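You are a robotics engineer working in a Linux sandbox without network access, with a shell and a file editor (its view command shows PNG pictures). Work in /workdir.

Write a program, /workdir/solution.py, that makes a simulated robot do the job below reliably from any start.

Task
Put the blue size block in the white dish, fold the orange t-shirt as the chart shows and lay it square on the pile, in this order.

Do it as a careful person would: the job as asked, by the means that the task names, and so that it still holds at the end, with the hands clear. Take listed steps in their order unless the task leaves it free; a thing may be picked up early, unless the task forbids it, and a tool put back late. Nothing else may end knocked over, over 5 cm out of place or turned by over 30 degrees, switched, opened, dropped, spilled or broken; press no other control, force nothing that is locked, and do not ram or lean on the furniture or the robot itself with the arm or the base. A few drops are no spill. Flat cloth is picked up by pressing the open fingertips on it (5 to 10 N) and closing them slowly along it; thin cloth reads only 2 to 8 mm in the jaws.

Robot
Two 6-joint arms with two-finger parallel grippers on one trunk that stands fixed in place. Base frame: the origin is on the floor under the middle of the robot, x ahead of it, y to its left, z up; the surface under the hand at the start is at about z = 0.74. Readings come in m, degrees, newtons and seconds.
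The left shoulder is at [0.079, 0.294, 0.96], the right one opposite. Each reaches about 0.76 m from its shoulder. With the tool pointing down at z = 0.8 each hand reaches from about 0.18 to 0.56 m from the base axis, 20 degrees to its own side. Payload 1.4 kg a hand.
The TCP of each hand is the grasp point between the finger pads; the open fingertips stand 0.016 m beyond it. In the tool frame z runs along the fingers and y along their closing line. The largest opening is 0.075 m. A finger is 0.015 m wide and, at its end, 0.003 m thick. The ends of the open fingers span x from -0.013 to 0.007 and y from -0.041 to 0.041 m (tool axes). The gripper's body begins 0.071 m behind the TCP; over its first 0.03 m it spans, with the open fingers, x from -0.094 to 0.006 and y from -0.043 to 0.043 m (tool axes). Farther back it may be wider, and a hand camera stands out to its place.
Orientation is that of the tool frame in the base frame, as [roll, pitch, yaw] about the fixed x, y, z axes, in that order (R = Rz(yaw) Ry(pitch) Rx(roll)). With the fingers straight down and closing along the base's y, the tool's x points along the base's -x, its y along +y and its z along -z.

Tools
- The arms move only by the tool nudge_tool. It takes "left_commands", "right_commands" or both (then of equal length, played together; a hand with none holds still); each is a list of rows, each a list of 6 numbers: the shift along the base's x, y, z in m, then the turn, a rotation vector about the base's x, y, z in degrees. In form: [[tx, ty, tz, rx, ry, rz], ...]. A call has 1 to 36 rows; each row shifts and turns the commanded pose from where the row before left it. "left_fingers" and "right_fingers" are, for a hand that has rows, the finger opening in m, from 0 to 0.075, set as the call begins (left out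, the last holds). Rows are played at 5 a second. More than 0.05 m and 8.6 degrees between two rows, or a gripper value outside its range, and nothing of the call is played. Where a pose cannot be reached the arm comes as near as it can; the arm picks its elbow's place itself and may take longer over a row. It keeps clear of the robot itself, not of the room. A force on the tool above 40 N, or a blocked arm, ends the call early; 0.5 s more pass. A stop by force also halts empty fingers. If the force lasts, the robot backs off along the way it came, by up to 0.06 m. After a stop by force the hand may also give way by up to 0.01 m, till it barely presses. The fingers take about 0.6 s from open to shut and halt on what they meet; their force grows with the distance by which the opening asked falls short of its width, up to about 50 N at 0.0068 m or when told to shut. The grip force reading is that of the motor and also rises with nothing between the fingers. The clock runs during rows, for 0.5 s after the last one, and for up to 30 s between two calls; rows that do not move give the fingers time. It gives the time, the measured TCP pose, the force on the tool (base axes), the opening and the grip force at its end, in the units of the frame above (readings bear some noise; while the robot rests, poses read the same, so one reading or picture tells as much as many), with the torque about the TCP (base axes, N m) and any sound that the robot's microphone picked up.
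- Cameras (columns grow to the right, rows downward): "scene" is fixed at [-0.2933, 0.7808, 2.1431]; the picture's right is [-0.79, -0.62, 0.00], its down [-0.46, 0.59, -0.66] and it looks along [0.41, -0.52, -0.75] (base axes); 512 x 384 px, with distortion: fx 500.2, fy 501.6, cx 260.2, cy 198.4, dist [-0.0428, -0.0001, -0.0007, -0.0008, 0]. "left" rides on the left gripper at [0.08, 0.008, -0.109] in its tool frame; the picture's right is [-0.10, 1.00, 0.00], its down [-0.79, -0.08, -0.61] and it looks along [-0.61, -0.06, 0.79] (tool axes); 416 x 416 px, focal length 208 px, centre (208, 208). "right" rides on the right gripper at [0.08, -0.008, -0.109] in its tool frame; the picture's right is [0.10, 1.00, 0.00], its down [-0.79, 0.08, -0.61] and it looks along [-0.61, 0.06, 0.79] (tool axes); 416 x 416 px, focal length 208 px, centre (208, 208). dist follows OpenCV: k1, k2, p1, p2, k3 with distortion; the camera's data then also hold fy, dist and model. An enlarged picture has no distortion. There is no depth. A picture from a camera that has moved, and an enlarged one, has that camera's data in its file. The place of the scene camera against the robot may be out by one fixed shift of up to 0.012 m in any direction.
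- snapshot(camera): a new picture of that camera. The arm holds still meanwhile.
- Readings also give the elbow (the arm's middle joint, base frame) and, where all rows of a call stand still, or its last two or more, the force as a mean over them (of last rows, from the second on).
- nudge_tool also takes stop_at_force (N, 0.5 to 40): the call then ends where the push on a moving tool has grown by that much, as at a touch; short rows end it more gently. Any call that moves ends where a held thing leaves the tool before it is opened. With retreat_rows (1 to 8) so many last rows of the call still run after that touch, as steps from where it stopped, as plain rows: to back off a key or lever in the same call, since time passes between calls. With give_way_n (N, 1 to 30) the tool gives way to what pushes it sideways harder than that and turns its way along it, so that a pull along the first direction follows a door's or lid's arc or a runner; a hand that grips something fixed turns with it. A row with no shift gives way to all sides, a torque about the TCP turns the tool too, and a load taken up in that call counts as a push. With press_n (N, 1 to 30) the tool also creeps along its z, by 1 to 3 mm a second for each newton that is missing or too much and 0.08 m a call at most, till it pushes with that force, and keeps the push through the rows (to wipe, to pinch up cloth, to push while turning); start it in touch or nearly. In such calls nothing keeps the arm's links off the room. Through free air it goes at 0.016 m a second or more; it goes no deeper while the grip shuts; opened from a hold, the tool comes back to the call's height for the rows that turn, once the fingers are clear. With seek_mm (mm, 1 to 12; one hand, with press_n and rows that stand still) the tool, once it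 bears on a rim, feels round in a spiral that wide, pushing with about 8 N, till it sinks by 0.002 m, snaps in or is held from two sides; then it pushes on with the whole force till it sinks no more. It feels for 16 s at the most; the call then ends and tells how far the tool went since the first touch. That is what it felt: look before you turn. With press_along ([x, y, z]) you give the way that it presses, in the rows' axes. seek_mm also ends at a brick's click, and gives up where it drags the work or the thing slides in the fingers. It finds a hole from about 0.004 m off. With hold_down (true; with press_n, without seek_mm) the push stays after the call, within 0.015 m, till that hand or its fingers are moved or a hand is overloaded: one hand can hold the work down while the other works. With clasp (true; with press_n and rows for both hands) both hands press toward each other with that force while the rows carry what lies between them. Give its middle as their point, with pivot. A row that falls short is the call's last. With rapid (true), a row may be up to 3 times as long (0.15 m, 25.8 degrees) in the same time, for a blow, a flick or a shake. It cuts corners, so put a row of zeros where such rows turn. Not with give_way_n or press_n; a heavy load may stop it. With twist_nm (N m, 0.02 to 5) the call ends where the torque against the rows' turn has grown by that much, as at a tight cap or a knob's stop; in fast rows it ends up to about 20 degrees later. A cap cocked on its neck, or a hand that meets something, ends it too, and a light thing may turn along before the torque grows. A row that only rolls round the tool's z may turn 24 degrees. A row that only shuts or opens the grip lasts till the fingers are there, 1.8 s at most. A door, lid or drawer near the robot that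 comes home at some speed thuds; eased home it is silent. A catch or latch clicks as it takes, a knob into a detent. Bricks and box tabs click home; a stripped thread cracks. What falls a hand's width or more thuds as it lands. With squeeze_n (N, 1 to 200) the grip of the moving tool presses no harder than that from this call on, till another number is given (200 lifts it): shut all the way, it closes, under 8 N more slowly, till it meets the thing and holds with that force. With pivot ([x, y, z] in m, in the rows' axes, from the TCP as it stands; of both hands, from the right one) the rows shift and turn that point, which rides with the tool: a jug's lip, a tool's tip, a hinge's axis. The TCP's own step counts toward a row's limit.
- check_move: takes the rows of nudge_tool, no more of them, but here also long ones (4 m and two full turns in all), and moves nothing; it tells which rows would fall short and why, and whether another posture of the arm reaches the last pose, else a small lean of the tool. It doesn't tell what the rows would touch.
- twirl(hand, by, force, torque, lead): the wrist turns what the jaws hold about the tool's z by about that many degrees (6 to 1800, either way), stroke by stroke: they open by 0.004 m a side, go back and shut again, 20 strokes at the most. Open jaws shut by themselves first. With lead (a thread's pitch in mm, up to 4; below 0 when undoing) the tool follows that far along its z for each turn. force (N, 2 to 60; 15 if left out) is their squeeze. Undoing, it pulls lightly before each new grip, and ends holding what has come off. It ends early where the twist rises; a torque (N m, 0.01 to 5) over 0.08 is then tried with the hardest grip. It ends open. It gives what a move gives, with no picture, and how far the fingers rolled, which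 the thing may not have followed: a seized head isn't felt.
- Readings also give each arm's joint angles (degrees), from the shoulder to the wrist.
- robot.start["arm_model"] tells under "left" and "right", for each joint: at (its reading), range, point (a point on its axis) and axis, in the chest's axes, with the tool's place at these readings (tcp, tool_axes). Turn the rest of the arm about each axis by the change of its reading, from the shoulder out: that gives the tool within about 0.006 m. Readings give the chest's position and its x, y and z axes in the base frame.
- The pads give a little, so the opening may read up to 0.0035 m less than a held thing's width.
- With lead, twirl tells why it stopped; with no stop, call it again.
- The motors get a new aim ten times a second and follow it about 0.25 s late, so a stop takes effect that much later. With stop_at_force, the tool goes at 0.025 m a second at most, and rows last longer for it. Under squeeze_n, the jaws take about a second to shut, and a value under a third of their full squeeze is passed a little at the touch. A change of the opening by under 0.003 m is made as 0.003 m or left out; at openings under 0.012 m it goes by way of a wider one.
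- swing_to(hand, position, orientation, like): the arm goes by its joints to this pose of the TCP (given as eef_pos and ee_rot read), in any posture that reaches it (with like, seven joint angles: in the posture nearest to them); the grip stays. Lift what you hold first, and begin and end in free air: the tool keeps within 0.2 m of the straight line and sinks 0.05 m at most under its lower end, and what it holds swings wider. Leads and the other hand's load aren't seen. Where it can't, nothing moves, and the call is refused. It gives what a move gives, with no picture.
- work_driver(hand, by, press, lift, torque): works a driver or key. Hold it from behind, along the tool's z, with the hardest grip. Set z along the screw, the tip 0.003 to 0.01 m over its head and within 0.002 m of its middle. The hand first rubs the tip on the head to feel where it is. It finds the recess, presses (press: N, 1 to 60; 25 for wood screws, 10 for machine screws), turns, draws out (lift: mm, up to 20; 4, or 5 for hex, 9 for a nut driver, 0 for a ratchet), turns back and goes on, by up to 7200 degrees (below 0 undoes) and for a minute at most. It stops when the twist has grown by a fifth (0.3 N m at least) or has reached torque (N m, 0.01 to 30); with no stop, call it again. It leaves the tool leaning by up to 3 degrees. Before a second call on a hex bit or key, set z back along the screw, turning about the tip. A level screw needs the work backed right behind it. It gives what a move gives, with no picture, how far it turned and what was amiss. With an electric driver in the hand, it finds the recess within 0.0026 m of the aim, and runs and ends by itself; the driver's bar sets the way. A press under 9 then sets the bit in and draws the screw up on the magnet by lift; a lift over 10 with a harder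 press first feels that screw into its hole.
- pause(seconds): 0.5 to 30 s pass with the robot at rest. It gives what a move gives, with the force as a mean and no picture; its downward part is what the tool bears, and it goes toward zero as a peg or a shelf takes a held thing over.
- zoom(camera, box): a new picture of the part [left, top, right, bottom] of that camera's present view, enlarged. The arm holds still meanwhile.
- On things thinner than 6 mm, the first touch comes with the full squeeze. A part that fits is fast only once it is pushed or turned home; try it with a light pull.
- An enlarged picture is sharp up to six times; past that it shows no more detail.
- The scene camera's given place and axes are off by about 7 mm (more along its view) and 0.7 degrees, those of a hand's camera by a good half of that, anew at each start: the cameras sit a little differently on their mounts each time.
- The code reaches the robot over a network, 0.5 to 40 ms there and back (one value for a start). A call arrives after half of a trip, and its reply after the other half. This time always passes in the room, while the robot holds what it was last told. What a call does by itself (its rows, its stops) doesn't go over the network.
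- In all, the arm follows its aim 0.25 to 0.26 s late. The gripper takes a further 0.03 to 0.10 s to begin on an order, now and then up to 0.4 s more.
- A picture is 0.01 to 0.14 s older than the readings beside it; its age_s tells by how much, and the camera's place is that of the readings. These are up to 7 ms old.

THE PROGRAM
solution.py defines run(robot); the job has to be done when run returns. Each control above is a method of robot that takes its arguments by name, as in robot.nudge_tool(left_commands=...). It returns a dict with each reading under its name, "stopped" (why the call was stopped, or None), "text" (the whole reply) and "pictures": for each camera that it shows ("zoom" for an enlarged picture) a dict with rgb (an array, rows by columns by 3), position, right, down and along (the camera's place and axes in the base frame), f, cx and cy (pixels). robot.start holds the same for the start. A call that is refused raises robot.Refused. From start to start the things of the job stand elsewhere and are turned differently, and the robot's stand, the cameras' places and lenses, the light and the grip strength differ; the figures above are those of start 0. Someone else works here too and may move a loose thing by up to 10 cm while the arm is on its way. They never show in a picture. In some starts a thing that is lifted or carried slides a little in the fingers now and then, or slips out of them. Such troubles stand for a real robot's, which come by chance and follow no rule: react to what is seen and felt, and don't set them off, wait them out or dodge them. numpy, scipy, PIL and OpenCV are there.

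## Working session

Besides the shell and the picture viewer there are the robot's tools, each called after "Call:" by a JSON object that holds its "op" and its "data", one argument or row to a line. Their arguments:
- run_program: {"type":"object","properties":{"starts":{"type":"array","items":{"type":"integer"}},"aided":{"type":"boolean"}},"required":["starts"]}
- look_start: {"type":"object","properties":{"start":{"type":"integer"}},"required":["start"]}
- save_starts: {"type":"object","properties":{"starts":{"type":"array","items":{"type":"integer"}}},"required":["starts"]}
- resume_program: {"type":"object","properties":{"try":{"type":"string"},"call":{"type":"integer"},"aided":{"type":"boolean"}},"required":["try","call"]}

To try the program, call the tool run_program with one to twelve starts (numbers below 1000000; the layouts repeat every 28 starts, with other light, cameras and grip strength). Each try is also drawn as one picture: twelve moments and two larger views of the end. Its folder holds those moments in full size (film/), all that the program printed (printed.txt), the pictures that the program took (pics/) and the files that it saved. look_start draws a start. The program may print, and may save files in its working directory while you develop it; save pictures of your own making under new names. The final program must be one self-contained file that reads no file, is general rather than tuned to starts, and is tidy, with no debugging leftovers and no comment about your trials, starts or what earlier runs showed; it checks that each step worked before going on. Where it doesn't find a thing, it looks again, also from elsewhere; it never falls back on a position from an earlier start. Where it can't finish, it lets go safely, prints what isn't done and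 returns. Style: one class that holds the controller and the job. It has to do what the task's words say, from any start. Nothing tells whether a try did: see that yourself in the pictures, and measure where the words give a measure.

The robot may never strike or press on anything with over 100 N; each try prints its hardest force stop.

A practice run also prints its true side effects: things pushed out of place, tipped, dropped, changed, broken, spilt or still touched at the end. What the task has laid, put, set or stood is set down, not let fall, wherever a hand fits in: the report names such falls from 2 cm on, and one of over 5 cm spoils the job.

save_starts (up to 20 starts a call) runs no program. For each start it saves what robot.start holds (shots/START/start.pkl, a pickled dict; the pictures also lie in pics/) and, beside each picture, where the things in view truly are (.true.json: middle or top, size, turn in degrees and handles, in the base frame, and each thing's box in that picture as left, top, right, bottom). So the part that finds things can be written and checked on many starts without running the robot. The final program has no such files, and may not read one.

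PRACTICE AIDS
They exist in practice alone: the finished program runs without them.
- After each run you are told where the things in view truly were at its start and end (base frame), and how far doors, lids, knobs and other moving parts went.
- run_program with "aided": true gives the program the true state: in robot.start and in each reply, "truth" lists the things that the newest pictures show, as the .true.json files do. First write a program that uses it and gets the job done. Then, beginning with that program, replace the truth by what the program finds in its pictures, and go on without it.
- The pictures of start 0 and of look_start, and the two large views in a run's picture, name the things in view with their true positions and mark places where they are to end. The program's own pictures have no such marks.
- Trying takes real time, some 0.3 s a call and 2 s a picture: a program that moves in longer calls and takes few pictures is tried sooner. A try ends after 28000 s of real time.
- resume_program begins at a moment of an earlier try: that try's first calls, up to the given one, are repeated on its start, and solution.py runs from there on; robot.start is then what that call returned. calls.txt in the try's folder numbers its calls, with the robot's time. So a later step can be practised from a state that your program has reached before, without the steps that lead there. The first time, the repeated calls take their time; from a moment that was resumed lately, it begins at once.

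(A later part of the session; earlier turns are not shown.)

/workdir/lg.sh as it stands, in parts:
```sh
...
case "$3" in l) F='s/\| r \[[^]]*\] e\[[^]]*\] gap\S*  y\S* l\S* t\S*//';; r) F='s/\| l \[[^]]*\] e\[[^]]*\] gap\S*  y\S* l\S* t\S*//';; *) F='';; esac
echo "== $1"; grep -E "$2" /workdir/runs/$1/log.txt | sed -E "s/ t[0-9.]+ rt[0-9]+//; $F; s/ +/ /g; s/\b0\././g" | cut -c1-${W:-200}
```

```bash
cd /workdir; for s in 0 1 2 3 4 5 6 7 8 9 10 18; do echo "== $s: $(grep -E '^PINCH' runs/028_start$s/log.txt | sed -E "s/PINCH //; s/\(0\.0[0-9]+, [0-9.]+\)//; s/[]['(),]//g; s/ +/ /g" | tr '\n' ';')"; grep -E "^STOP" runs/028_start$s/log.txt | cut -c1-110; grep -c leant runs/028_start$s/log.txt | grep -v '^0'; done; python3 t7.py v/a.png 0.0016 4 028:flat; python3 t7.py v/b.png 0.0016 4 028:strip
```

```text
== 0: shake l 2.7;shake r 3.6;H1 l 3.6;flat l 4.4 r 3.2;one l 3.8 r 3.6;strip l 5.9 r 1.9;strip l 4.6 r 2.3;strip l 4.8 r 2.3;packet l 4.0 r 6.1;
STOP end stopped in row 7 (right hand): the arm was blocked (forearm on something outside); the commanded pose
1
== 1: shake l 5.3;shake r 3.2;H1 l 2.9;flat l 3.0 r 3.2;one l 2.7 r 2.5;strip l 3.6 r 2.3;strip l 3.0 r 0.0;strip l 4.6 r 0.0;strip l 3.8 r 0.0;
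== 2: shake l 3.5;shake r 6.1;H1 l 3.8;H1 l 3.2;flat l 3.5 r 6.1;one l 2.3 r 2.9;strip l 2.0 r 0.0;strip l 3.2 r 0.0;strip l 3.5 r 0.0;strip l 3.2 r 0.0;
STOP strip stopped in row 17 (right hand): the force on the tool passed its limit at 40 N (the readings are fr
== 3: shake l 2.9;shake r 5.0;H1 l 3.6;flat l 2.9 r 3.8;one l 1.9 r 2.4;strip l 4.6 r 2.9;packet l 6.5 r 5.3;
1
== 4: shake l 5.6;
STOP shake stopped in row 7 (left hand): the force on the tool passed its limit at 40 N (the readings are from
== 5: shake l 3.6;shake r 5.1;H1 l 3.4;flat l 33.1 r 8.4;flat l 2.5 r 3.2;one l 4.2 r 2.5;strip l 3.6 r 1.7;strip l 4.2 r 2.7;strip l 6.7 r 2.5;packet l 5.5 r 6.3;
STOP H1 elbow: [0.183, -0.1509, 1.1589] left joints allow a turn about the tool's z of: [80.0, -130.0] right j
STOP H1 ht_elbow: [0.1839, -0.1521, 1.1589] left joints allow a turn about the tool's z of: [10.0, 0.0] right 
STOP flat stopped in row 1 (left hand): the force on the tool passed its limit at 40 N (the readings are from 
1
== 6: shake l 3.3;shake r 5.4;H1 l 3.3;flat l 4.8 r 2.7;one l 3.6 r 2.4;strip l 3.9 r 2.7;strip l 21.3 r 48.0;strip l 4.8 r 2.7;packet l 6.0 r 4.8;
STOP pick stopped in row 1 (right hand): the force on the tool passed its limit at 40 N (the readings are from
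STOP strip stopped in row 2 (right hand): the force on the tool passed its limit at 40 N (the readings are fro
STOP strip stopped in row 3 (right hand): the force on the tool passed its limit at 40 N (the readings are fro
1
== 7: shake l 2.7;shake r 6.5;H1 l 3.4;flat l 4.8 r 2.4;one l 2.0 r 5.1;strip l 32.0 r 40.5;strip l 4.1 r 0.0;strip l 5.4 r 0.0;strip l 5.4 r 0.0;
STOP pick stopped in row 1 (right hand): the force on the tool passed its limit at 40 N (the readings are from
STOP H1 s allow a turn about the tool's z of: [40.0, -130.0] right joints allow a turn about the tool's z of: 
STOP strip stopped in row 2 (right hand): the force on the tool passed its limit at 40 N (the readings are fro
== 8: shake l 4.0;shake r 3.1;H1 l 3.7;flat l 3.1 r 5.9;one l 2.8 r 3.1;strip l 3.7 r 0.0;strip l 3.1 r 0.0;strip l 3.1 r 0.0;strip l 3.4 r 0.0;
== 9: shake l 3.3;shake r 6.0;H1 l 3.0;flat l 4.8 r 7.5;one l 3.3 r 2.4;strip l 4.5 r 0.0;strip l 6.0 r 0.0;strip l 6.0 r 0.0;strip l 6.6 r 0.0;
STOP strip stopped in row 3 (right hand): the force on the tool passed its limit at 40 N (the readings are fro
== 10: shake l 3.3;shake r 3.9;H1 l 3.2;flat l 2.7 r 6.1;one l 2.4 r 3.6;strip l 2.2 r 0.0;strip l 2.9 r 0.0;strip l 3.4 r 50.5;strip l 22.9 r 47.9;
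STOP strip stopped in row 2 (right hand): the force on the tool passed its limit at 40 N (the readings are fro
STOP strip stopped in row 2 (right hand): the force on the tool passed its limit at 40 N (the readings are fro
== 18: shake l 2.9;shake r 3.8;H1 l 3.5;flat l 3.2 r 5.8;one l 2.2 r 2.6;strip l 3.5 r 0.0;strip l 8.3 r 1.9;strip l 12.2 r 2.2;packet l 7.7 r 4.5;
1
```

View /workdir/v/a.png

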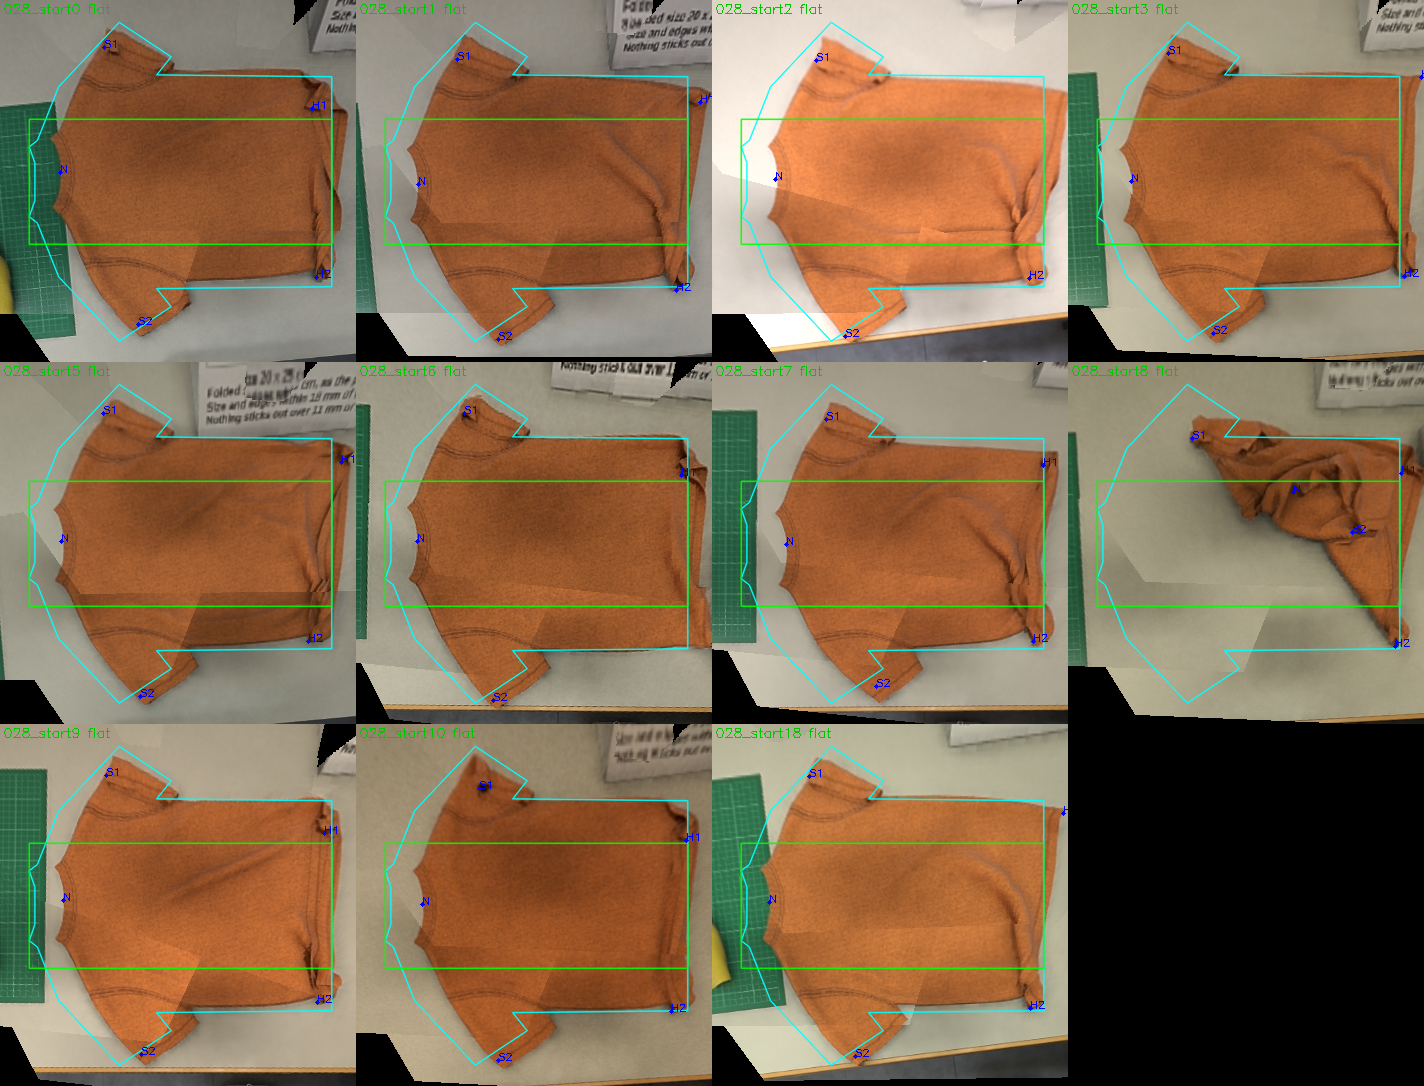

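View /workdir/v/b.png

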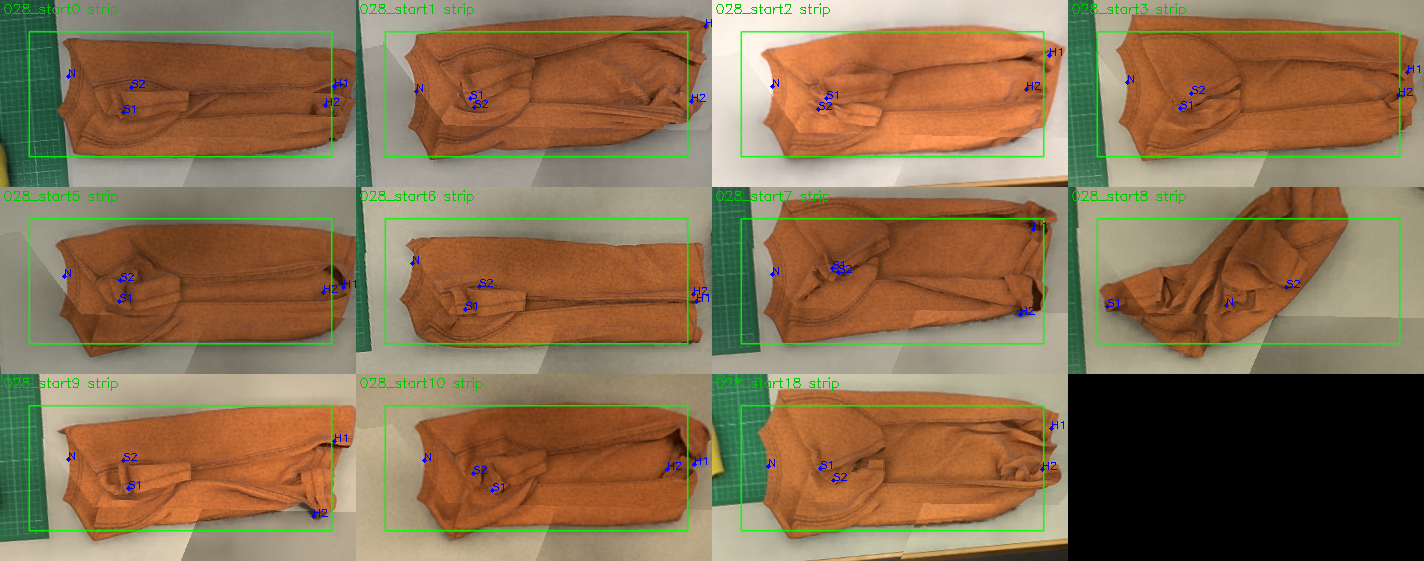

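```bash
cd /workdir && ls && wc -l src/*.py dev/*.py && cat mk.sh
```

```text
__pycache__
ba.py
ba2.py
balls.pkl
cam.py
cmodel.py
dev
dev_v1
dry.py
emb.py
fake.py
fitb.py
fitc.py
fitcoll.py
kin.py
lg.sh
lib.py
mk.sh
mont.py
pics
raw.py
runs
shots
solution.py
src
src_v1
src_v2
start0
sub.py
t1.py
t2.py
t3.py
t4.py
t5.py
t6.py
t7.py
top.py
v
zoomtop.py
   256 src/a_geom.py
   119 src/b_see.py
   160 src/b_things.py
   251 src/c_ctrl.py
   124 src/d_job.py
   241 src/e_cloth.py
   104 dev/base.py
    37 dev/common.py
    59 dev/dev.py
    23 dev/e1.py
    77 dev/e10.py
    71 dev/e11.py
    28 dev/e12.py
    82 dev/e13.py
    47 dev/e14.py
     3 dev/e15.py
     7 dev/e16.py
     6 dev/e17.py
    10 dev/e18.py
    33 dev/e2.py
    25 dev/e3.py
    60 dev/e4.py
    11 dev/e5.py
    16 dev/e6.py
     3 dev/e7.py
    12 dev/e8.py
    17 dev/e9.py
  1882 total
#!/bin/sh
# mk.sh [experiment]
cd /workdir
if [ -n "$1" ]; then cat src/[a-y]*.py dev/dev.py dev/common.py dev/$1.py > solution.py; else cat src/*.py > solution.py; fi
python3 -m py_compile solution.py
```

```bash
cd /workdir && cat src/e_cloth.py
```

```text
    def carry(self, *legs, rest=0):
        """A move of hands that hold cloth, and must still hold it afterwards."""
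        stopped = self.move(*legs, rest=rest)
        if not self.holds(*[hand for hand in HANDS if self.opening[hand] == 0]):
            raise Trouble("the shirt slipped out of the fingers")
        if stopped:
            raise Trouble(f"a move with the shirt was stopped: {stopped}")

    def take(self, find_spots, opening, depth=0.007, thickness=(0.0012, 0.02)):
        """Pinch the cloth at the spots that a look finds, till each hand holds this much of it. Returns the tools' axes."""
        for attempt in range(4):
            spots = find_spots()
            tools = self.pinch(spots, opening, depth)
            gaps = [self.gap(hand) for hand in spots]
            if max(gaps) < thickness[1] and min(gaps) > (thickness[0] if attempt < 2 else 0.0012):
                return tools
            self.lift_off(spots, opening)
            opening += 0.005 if max(gaps) < thickness[1] else -0.005
        raise Trouble("the shirt could not be pinched")

    # ------------------------------------------------------------ spreading

    def cuff_in(self, pictures):
        return find_cuff(find_cloth(pictures, self.pile))

    def sleeve_spot(self):
        def look(cuff):
            return [self.look_at("left", at((max(cuff.origin[0], 0.2), cuff.origin[1]), 0), cuff.yaw, -10, 0.3)]

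        self.cuff = self.track("sleeve", self.cuff_in, look, self.cuff)
        return {"left": (self.cuff.place([-0.026, 0.03]), pointing(self.cuff.yaw))}

    def hem_spot(self):
        """The end of the shirt that trails farthest from the left hand."""
        x = self.aim["left"][0][0]
        for y in (0.01, -0.04):
            cloth = find_cloth(self.look(right=(at((x - 0.02, self.hem_y + y), 0.205), pointing(60, 30))), self.pile)
            if cloth.any():
                outline = WORK_PLACE.outline(cloth)
                far = np.linalg.norm(outline - self.aim["left"][0][:2], axis=1)
                tip = outline[far > far.max() - 0.005].mean(0)
                near = WORK_PLACE.places[cloth & (np.linalg.norm(WORK_PLACE.places - tip, axis=-1) < 0.05)]
                inward = unit(near.mean(0) - tip)
                return {"right": (tip + 0.02 * inward, pointing(np.clip(bearing(inward), 50, 100)))}
        raise Trouble("the shirt's hem was not found")

    def shake_out(self):
        """Hang the shirt from a sleeve, draw it out, and lay it down stretched from that sleeve to the far hem corner."""
        self.park("right")
        self.take(self.sleeve_spot, 0.035)
        x, y = max(0.38, self.edge + 0.14), self.hem_y - 0.1

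        def left(dy, height):
            return {"left": (at((x, y + dy), height), pointing(0))}, 0.25

        self.carry(({"left": (at(self.aim["left"][0], 0.135), pointing(0))}, 0.25), left(0.1, 0.535), left(0, 0.595), rest=2)
        self.carry(left(0.1, 0.515), left(0.22, 0.465), left(0.36, 0.365), left(0.56, 0.185))
        self.take(self.hem_spot, 0.055)

        def both(place, yaw, span, height):
            return {"right": (at(place, height), pointing(50)),
                    "left": (at(place + span * heading(yaw), height), pointing(yaw - 70))}

        end = np.array([max(self.edge + 0.125, 0.335), self.hem_y + np.interp(self.hem_y, (0.07, 0.13), (0.06, 0.02))])
        start = np.array([max(end[0] - 0.14, 0.2), end[1] + 0.15])
        self.carry((both(np.array([0.33, end[1] + 0.02]), 88, 0.42, 0.265), 0.25),
                   (both(np.array([0.28, end[1] + 0.04]), 88, 0.53, 0.4), 0.2))
        span = np.linalg.norm(self.true_pose("left")[0] - self.true_pose("right")[0]) - 0.005
        self.carry((both(start, 88, span, 0.4), 0.2), (both(start, 88, span, 0.335), 0.15), rest=1)
        self.carry(*[(both(start + share * (end - start), 88 - 40 * share, span, height), 0.25)
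                     for share, height in ((0.2, 0.285), (0.5, 0.205), (0.8, 0.095), (1, 0.02))])
        self.lift_off(["left"], WIDE, height=0.12)

    def open_flap(self):
        """Take the hem corner that lies folded over the diagonal, turn it over, and draw the shirt flat by both corners."""
        near, near_tool = self.aim["right"]
        guess = Frame(near[:2] + [-0.013, 0.305], 0)

        def corner_spot():
            corner = find_flap_corner(self.look(left=(at(guess.origin + [0.01, 0], 0.13), pointing(0))), guess)
            return {"left": (corner.place([0.016, 0.019]), pointing(-42))}

        tools = dict(self.take(corner_spot, 0.03, depth=0.003, thickness=(0.0012, 0.0038)), right=near_tool)
        x = min(0.49, self.edge + 0.28)
        self.shirt = Frame((x, self.hem_y - 0.015), bearing([near[0] + 0.14 - x, 0.4]))
        corners = {hand: self.shirt.place([0.146 * SIDE[hand], 0.015]) for hand in HANDS}
        starts = {hand: self.aim[hand][0][:2] for hand in HANDS}

        def both(share, height, drawn):
            goals = {"left": corners["left"] + [0, 0.05 * (1 - drawn)], "right": corners["right"]}
            shares = {"left": share, "right": drawn}
            return {hand: (at(starts[hand] + shares[hand] * (goals[hand] - starts[hand]), height if hand == "left" else 0.02),
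                           tools[hand]) for hand in HANDS}, 0.15

        self.carry(both(0.08, 0.06, 0), both(0.45, 0.11, 0), both(0.8, 0.07, 0), both(1, 0.03, 0.2), both(1, 0.014, 1))
        self.lift_off(HANDS, WIDE, height=0.12)

    # ------------------------------------------------------------ folding

    def look_at_shirt(self, middle):
        """The cells that the shirt covers; its middle is expected at this (u, v)."""
        cloth = self.overview(*self.shirt.place(middle))
        if cloth.sum() * WORK_PLACE.step ** 2 < 0.03:
            raise Trouble("the shirt was not seen where it was laid")
        return cloth

    def take_side(self, side, look):
        """Pinch hem corner and sleeve tip on the near (-1) or far (1) side. Returns their (u, v) and the tools' axes."""
        tips = {}

        def find_spots():
            places = WORK_PLACE.places[look() & (WORK_PLACE.places[..., 0] > max(self.edge + 0.01, 0.2))]
            uv = self.shirt.uv(places)
            hem, sleeve = uv[uv[:, 1] < 0.1], uv[uv[:, 1] > 0.2]
            if min(len(hem), len(sleeve)) == 0:
                raise Trouble("the shirt does not lie spread")
            tips.update(right=hem[(hem @ [side, -0.7]).argmax()], left=sleeve[(sleeve @ [side, 0.2]).argmax()])
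            spots = {"right": self.shirt.place(tips["right"] + [-0.013 * side, 0.014]),
                     "left": self.shirt.place(tips["left"] + [-0.015 * side, 0])}
            return {hand: (spots[hand], pointing(outward(hand, spots[hand]), 25) if side > 0
                           else pointing(self.shirt.yaw - 90 - 90 * SIDE[hand])) for hand in HANDS}

        return tips, self.take(find_spots, 0.044)

    def turn_side_over(self, side, lands, tools):
        """Swing the held side over, to these (u, v), and let go."""
        starts = {hand: self.shirt.uv(self.aim[hand][0]) for hand in HANDS}

        def swung(hand, share):
            way = lands[hand] - starts[hand]
            height = 0.002 + 0.012 * share + 0.35 * abs(way[0]) * np.sin(np.pi * share)
            return at(self.shirt.place(starts[hand] + way * (1 - np.cos(np.pi * share)) / 2), height), tools[hand]

        self.carry(*[({hand: swung(hand, share) for hand in HANDS}, 0.2) for share in np.arange(1, 7) / 6])
        self.lift_off(HANDS, 0.03, {"right": -side * 0.025 * self.shirt.axes[0]})

    def fold_near_side(self):
        """Draw the shirt within reach of both hands by its near side, and fold that in."""
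        def look():
            cloth = self.look_at_shirt([-0.01, 0.24])
            self.shirt = fit_pattern(WORK_PLACE.outline(cloth)[::2], self.shirt)
            return cloth

        tips, tools = self.take_side(-1, look)
        sleeve_u, sleeve_v = np.clip(tips["left"], (-0.26, 0.33), (-0.19, 0.38))
        self.shirt = Frame((0.41 - 0.13 * self.hem_y, self.hem_y - 0.015), 86 - 10 * self.hem_y)
        grips = {"right": (-0.14, 0.014), "left": (sleeve_u + 0.022, sleeve_v)}
        self.carry(({hand: (at(self.aim[hand][0], 0.014), tools[hand]) for hand in HANDS}, 0.1),
                   ({hand: (at(self.shirt.place(grips[hand]), 0.014), tools[hand]) for hand in HANDS}, 0.15))
        self.turn_side_over(-1, {"right": (-0.04, 0.014), "left": (-0.261 - sleeve_u, sleeve_v + 0.005)}, tools)

    def fold_far_side(self):
        """Fold the far side in, so far that the shirt gets as wide as the pile, and a little narrower at the hem."""
        seen = {}

        def look():
            cloth = self.look_at_shirt([0.03, 0.24])
            u, v = self.shirt.uv(WORK_PLACE.places[cloth]).T
            seen["edge"] = np.median(extent(u, v, [0.05, 0.07, 0.09, 0.3, 0.34, 0.38])[0].reshape(2, 3), axis=1)
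            seen["hem"] = np.median(extent(v, u, np.linspace(-0.04, 0.08, 7))[0])
            return cloth

        tips, tools = self.take_side(1, look)
        hem_fold, sleeve_fold = seen["edge"] + [0.17, 0.2]
        self.turn_side_over(1, {"right": (2 * hem_fold - tips["right"][0] + 0.04, seen["hem"] + 0.022),
                                "left": (2 * sleeve_fold - tips["left"][0] + 0.042, tips["left"][1] - 0.012)}, tools)

    def take_end(self, middle, half_span, opening, yaws):
        """Take the lower end of the folded shirt with both hands. Returns its length and the tools' axes."""
        seen = {}

        def find_spots():
            self.shirt, width, seen["length"] = fit_band(WORK_PLACE.places[self.look_at_shirt([0.01, middle])], self.shirt.yaw)
            yaw = self.shirt.yaw
            tools = {"right": leaning(yaw, 12) @ pointing(yaw - 90 + yaws["right"], 20),
                     "left": leaning(yaw, 8) @ pointing(yaw - 90 + yaws["left"])}
            return {hand: (self.shirt.place([half_span * SIDE[hand], 0.017]), tools[hand]) for hand in HANDS}

        tools = self.take(find_spots, opening, depth=0.01, thickness=(0.0028, 0.02))
        return seen["length"], tools

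    def fold_in_half(self):
        """Lift the hem, draw the shirt toward the pile by it, and lay it up to the collar."""
        length, tools = self.take_end(0.24, 0.064, 0.052, {"right": 25, "left": -30})
        strip = self.shirt

        def both(v, height):
            return {hand: (at(strip.place([0.067 * SIDE[hand], v]), height), tools[hand]) for hand in HANDS}, 0.15

        crease = max(self.hem_y - 0.035, 0.0) - strip.origin[1]
        self.carry(both(-0.02, 0.075), both(crease - 0.145, 0.175), rest=1)
        crease = self.collar_of(strip, crease + 0.244) - 0.244
        way = length - 0.289
        self.carry(both(crease - 0.02, 0.175), both(crease + 0.45 * way, 0.145), both(crease + 0.8 * way, 0.075),
                   both(crease + way, 0.028))
        self.lift_off(HANDS, 0.02, dict.fromkeys(HANDS, 0.05 * strip.axes[1]))
        self.shirt = Frame(strip.place([0, crease]), strip.yaw)

    def collar_of(self, strip, expected):
        """How far along the strip its collar ends: as the right hand sees it, unless the hanging part hides it."""
        u, v = strip.uv(WORK_PLACE.places[find_cloth([self.snap("right")], self.pile, 0.008)]).T
        seen = v[np.abs(u) < 0.08].max(initial=-1)
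        return seen if abs(seen - expected) < 0.025 else expected

    def look_at_pile(self):
        return [self.look(right=(at(self.pile.origin + shift, 0.29), pointing(yaw)), left=PARKED["left"])[0]
                for shift, yaw in (((0.0, 0.0), 0), ((-0.1, 0.08), 0), ((-0.06, -0.08), 15))]

    def stack(self):
        """Lift the folded shirt by its crease, turn it, and lay it face up on the pile, collar first."""
        self.note_pile(self.search("pile", find_pile, self.look_at_pile()))
        half_span = 0.075
        length, tools = self.take_end(0.16, half_span, 0.048, {"right": 20, "left": -40})
        packet, goal = self.shirt, Frame(self.pile.place([0, -length / 2]), self.pile.yaw)
        last = {"left": pointing(goal.yaw + 35), "right": pointing(goal.yaw + 60)}

        def both(v, height):
            return {hand: (at(packet.place([half_span * SIDE[hand], v]), height), tools[hand]) for hand in HANDS}, 0.15

        def turned(share):
            middle = packet.origin * (1 - share) + goal.place([0, 0.28]) * share
            across = half_span * heading((packet.yaw - 90) * (1 - share) + (goal.yaw + 90) * share)
            return {hand: (at(middle + SIDE[hand] * across, 0.29), self.between((middle, tools[hand]), (middle, last[hand]), share)[1])
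                    for hand in HANDS}, 0.15

        def over_pile(v, height):
            return {hand: (at(goal.place([-half_span * SIDE[hand], v]), height), last[hand]) for hand in HANDS}, 0.1

        self.carry(both(0.02, 0.085), both(0.025, 0.185), both(0.0, 0.29))
        self.carry(*[turned(share) for share in (0.25, 0.5, 0.75, 1)], rest=3)
        self.carry(over_pile(0.26, 0.24), over_pile(0.195, 0.2), over_pile(0.14, 0.155), over_pile(0.085, 0.1),
                   over_pile(0.04, 0.066))
        self.lift_off(HANDS, 0.02, dict.fromkeys(HANDS, -0.04 * goal.axes[1]))

    def work(self):
        pictures = self.take_stock()
        self.move_block(pictures)
        self.cuff = self.search("sleeve", self.cuff_in, pictures)
        for step in (self.shake_out, self.open_flap, self.fold_near_side, self.fold_far_side, self.fold_in_half, self.stack):
            step()
        self.look_at_pile()
```

```bash
cd /workdir && cat src/d_job.py
```

```text
    def overview(self, x, y):
        """The cells that the shirt covers, seen from three places around (x, y)."""
        pictures = []
        for dx, dy in ((-0.19, -0.05), (0.0, 0.0), (-0.1, 0.14)):
            self.move(({"left": (at((x + dx, y + dy), 0.29), pointing(0)), "right": PARKED["right"]}, 0.25),
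                      fingers={hand: WIDE for hand in HANDS if self.opening[hand] != WIDE}, rest=1)
            pictures.append(self.snap("left"))
        return find_cloth(pictures, self.pile)

    def search(self, name, finder, pictures):
        """What a finder finds in these pictures or, failing that, in new ones from all around."""
        found = finder(pictures)
        for shift in (0.0, 0.03):
            if found is None:
                found = finder(self.survey(shift))
        if found is None:
            raise Trouble(f"the {name} was not found")
        return found

    def track(self, name, finder, look, last):
        """Where a thing is now: looks at where it was last seen, till two sightings agree."""
        for _ in range(4):
            seen = self.search(name, finder, look(last))
            if np.linalg.norm(seen.origin - last.origin) < 0.02:
                return seen
            last = seen
        raise Trouble(f"the {name} was not seen twice in one place")

    def note_pile(self, pile):
        self.pile = pile
        self.obstacles["pile"] = (at(pile.origin, 0), pile.yaw, PILE * [0.5, 0.5, 1] + [0.005, 0.007, 0])
        self.hem_y = max(rectangle(pile.origin, pile.yaw, *PILE[:2])[:, 1].max() + 0.07, 0.0)

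    def take_stock(self):
        """Learn the arms' errors, and find the table's edge and the pile. Returns the pictures."""
        pictures = self.survey()
        if not self.calibrate(pictures):
            pictures += self.survey(0.03)
            if not self.calibrate(pictures):
                raise Trouble("the cameras could not be calibrated")
        pictures = [self.corrected(picture) for picture in pictures]
        self.edge = self.search("table's edge", find_table_edge, pictures)
        self.note_pile(self.search("pile", find_pile, pictures))
        return pictures

    # ------------------------------------------------------------ the block

    def lift_off(self, hands, opening, sweep=None, height=0.09):
        """Open the fingers, brush them out of the cloth by a sweep for each hand, and rise."""
        ends = {hand: self.aim[hand][0] + np.r_[(sweep or {}).get(hand, (0, 0)), 0] for hand in hands}
        legs = [({hand: (np.maximum(ends[hand] + rise * UP, [NEAREST, -1, 0]), self.aim[hand][1]) for hand in hands}, speed)
                for rise, speed in ((0, 0.1), (height, 0.25))]
        self.move(*legs, fingers=dict.fromkeys(hands, opening), wait=1)

    def look_around(self, thing):
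        """Two pictures of a thing from the right hand."""
        return [self.look_at("right", at(thing.origin, thing.height + 0.02), outward("right", thing.origin) + aside,
                             np.interp(np.linalg.norm(thing.origin - shoulder("right")[:2]), (0.3, 0.6), (5, 35)), 0.27)
                for aside in (20, -20)]

    def pick_block(self, block, lean):
        """Take the block by its ends. Returns the tool's axes in the block's own frame, or None."""
        def over(height):
            return {"right": (at(block.origin, block.height + height), pointing(block.yaw, lean))}

        self.move((over(0.09), 0.25), (over(0.04), 0.12), (over(0.007), 0.05), rest=1)
        self.move(fingers={"right": 0.0})
        if abs(self.gap("right") - BLOCK[1]) > 0.008:
            self.lift_off(["right"], WIDE)
            return None
        held = turn(np.radians(-block.yaw) * UP) @ self.true_pose("right")[1]
        self.move((over(0.08), 0.15))
        return held

    def put_block(self, dish, held):
        """Set the held block down in the middle of the dish."""
        def over(height):
            return {"right": (at(dish.origin, height), turn(np.radians(dish.yaw) * UP) @ held)}

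        self.move((over(0.1), 0.2), (over(0.045), 0.12), rest=1)
        self.move((over(0.008), 0.03), rest=1)
        self.move((over(0.11), 0.15), fingers={"right": WIDE}, wait=3)

    def move_block(self, pictures):
        self.park("left")
        dish, block = self.search("dish", find_dish, pictures), self.search("block", find_block, pictures)
        for _ in range(5):
            block = self.track("block", find_block, self.look_around, block)
            there = self.level_tools(right=(at(dish.origin, 0.01), pointing(dish.yaw)))["right"]
            held = self.pick_block(block, min(np.degrees(np.arccos(-there[2, 2])), 35))
            if held is None:
                continue
            dish = self.track("dish", find_dish, self.look_around, dish)
            if self.gap("right") > BLOCK[0] / 2:
                self.put_block(dish, held)
            else:
                self.lift_off(["right"], WIDE, height=0.02)
            pictures = self.look_around(dish)
            dish, block = self.search("dish", find_dish, pictures), self.search("block", find_block, pictures)
            if block.height < PILE[2] and (np.abs(dish.uv(block.origin)) < (DISH - BLOCK)[1::-1] / 2).all():
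                return
        raise Trouble("the block is not in the dish")

    # ------------------------------------------------------------ handling cloth

    def pinch(self, spots, opening, depth=0.007, support=0.0):
        """Press the open fingertips on the cloth at {hand: (place, axes)} and close them. Returns the tools' axes."""
        tools = self.level_tools(**{hand: (at(xy, support), axes) for hand, (xy, axes) in spots.items()})

        def over(height):
            return {hand: (at(spots[hand][0], support + height), tools[hand]) for hand in spots}

        self.move((over(0.07), 0.25), (over(0.022), 0.15), (over(-0.007), 0.03), fingers=dict.fromkeys(spots, opening))
        touch = {hand: self.true_pose(hand)[0][2] for hand in spots}
        pressed = {hand: (np.r_[spots[hand][0], touch[hand] - depth], tools[hand]) for hand in spots}
        if depth < 0.005:
            self.move((over(0.015), 0.1), (pressed, 0.03))
        self.move((pressed, 0.05), fingers=dict.fromkeys(spots, 0.0), rest=2)
        return tools

    def holds(self, *hands):
        return all(self.gap(hand) > 0.0012 for hand in hands)
```

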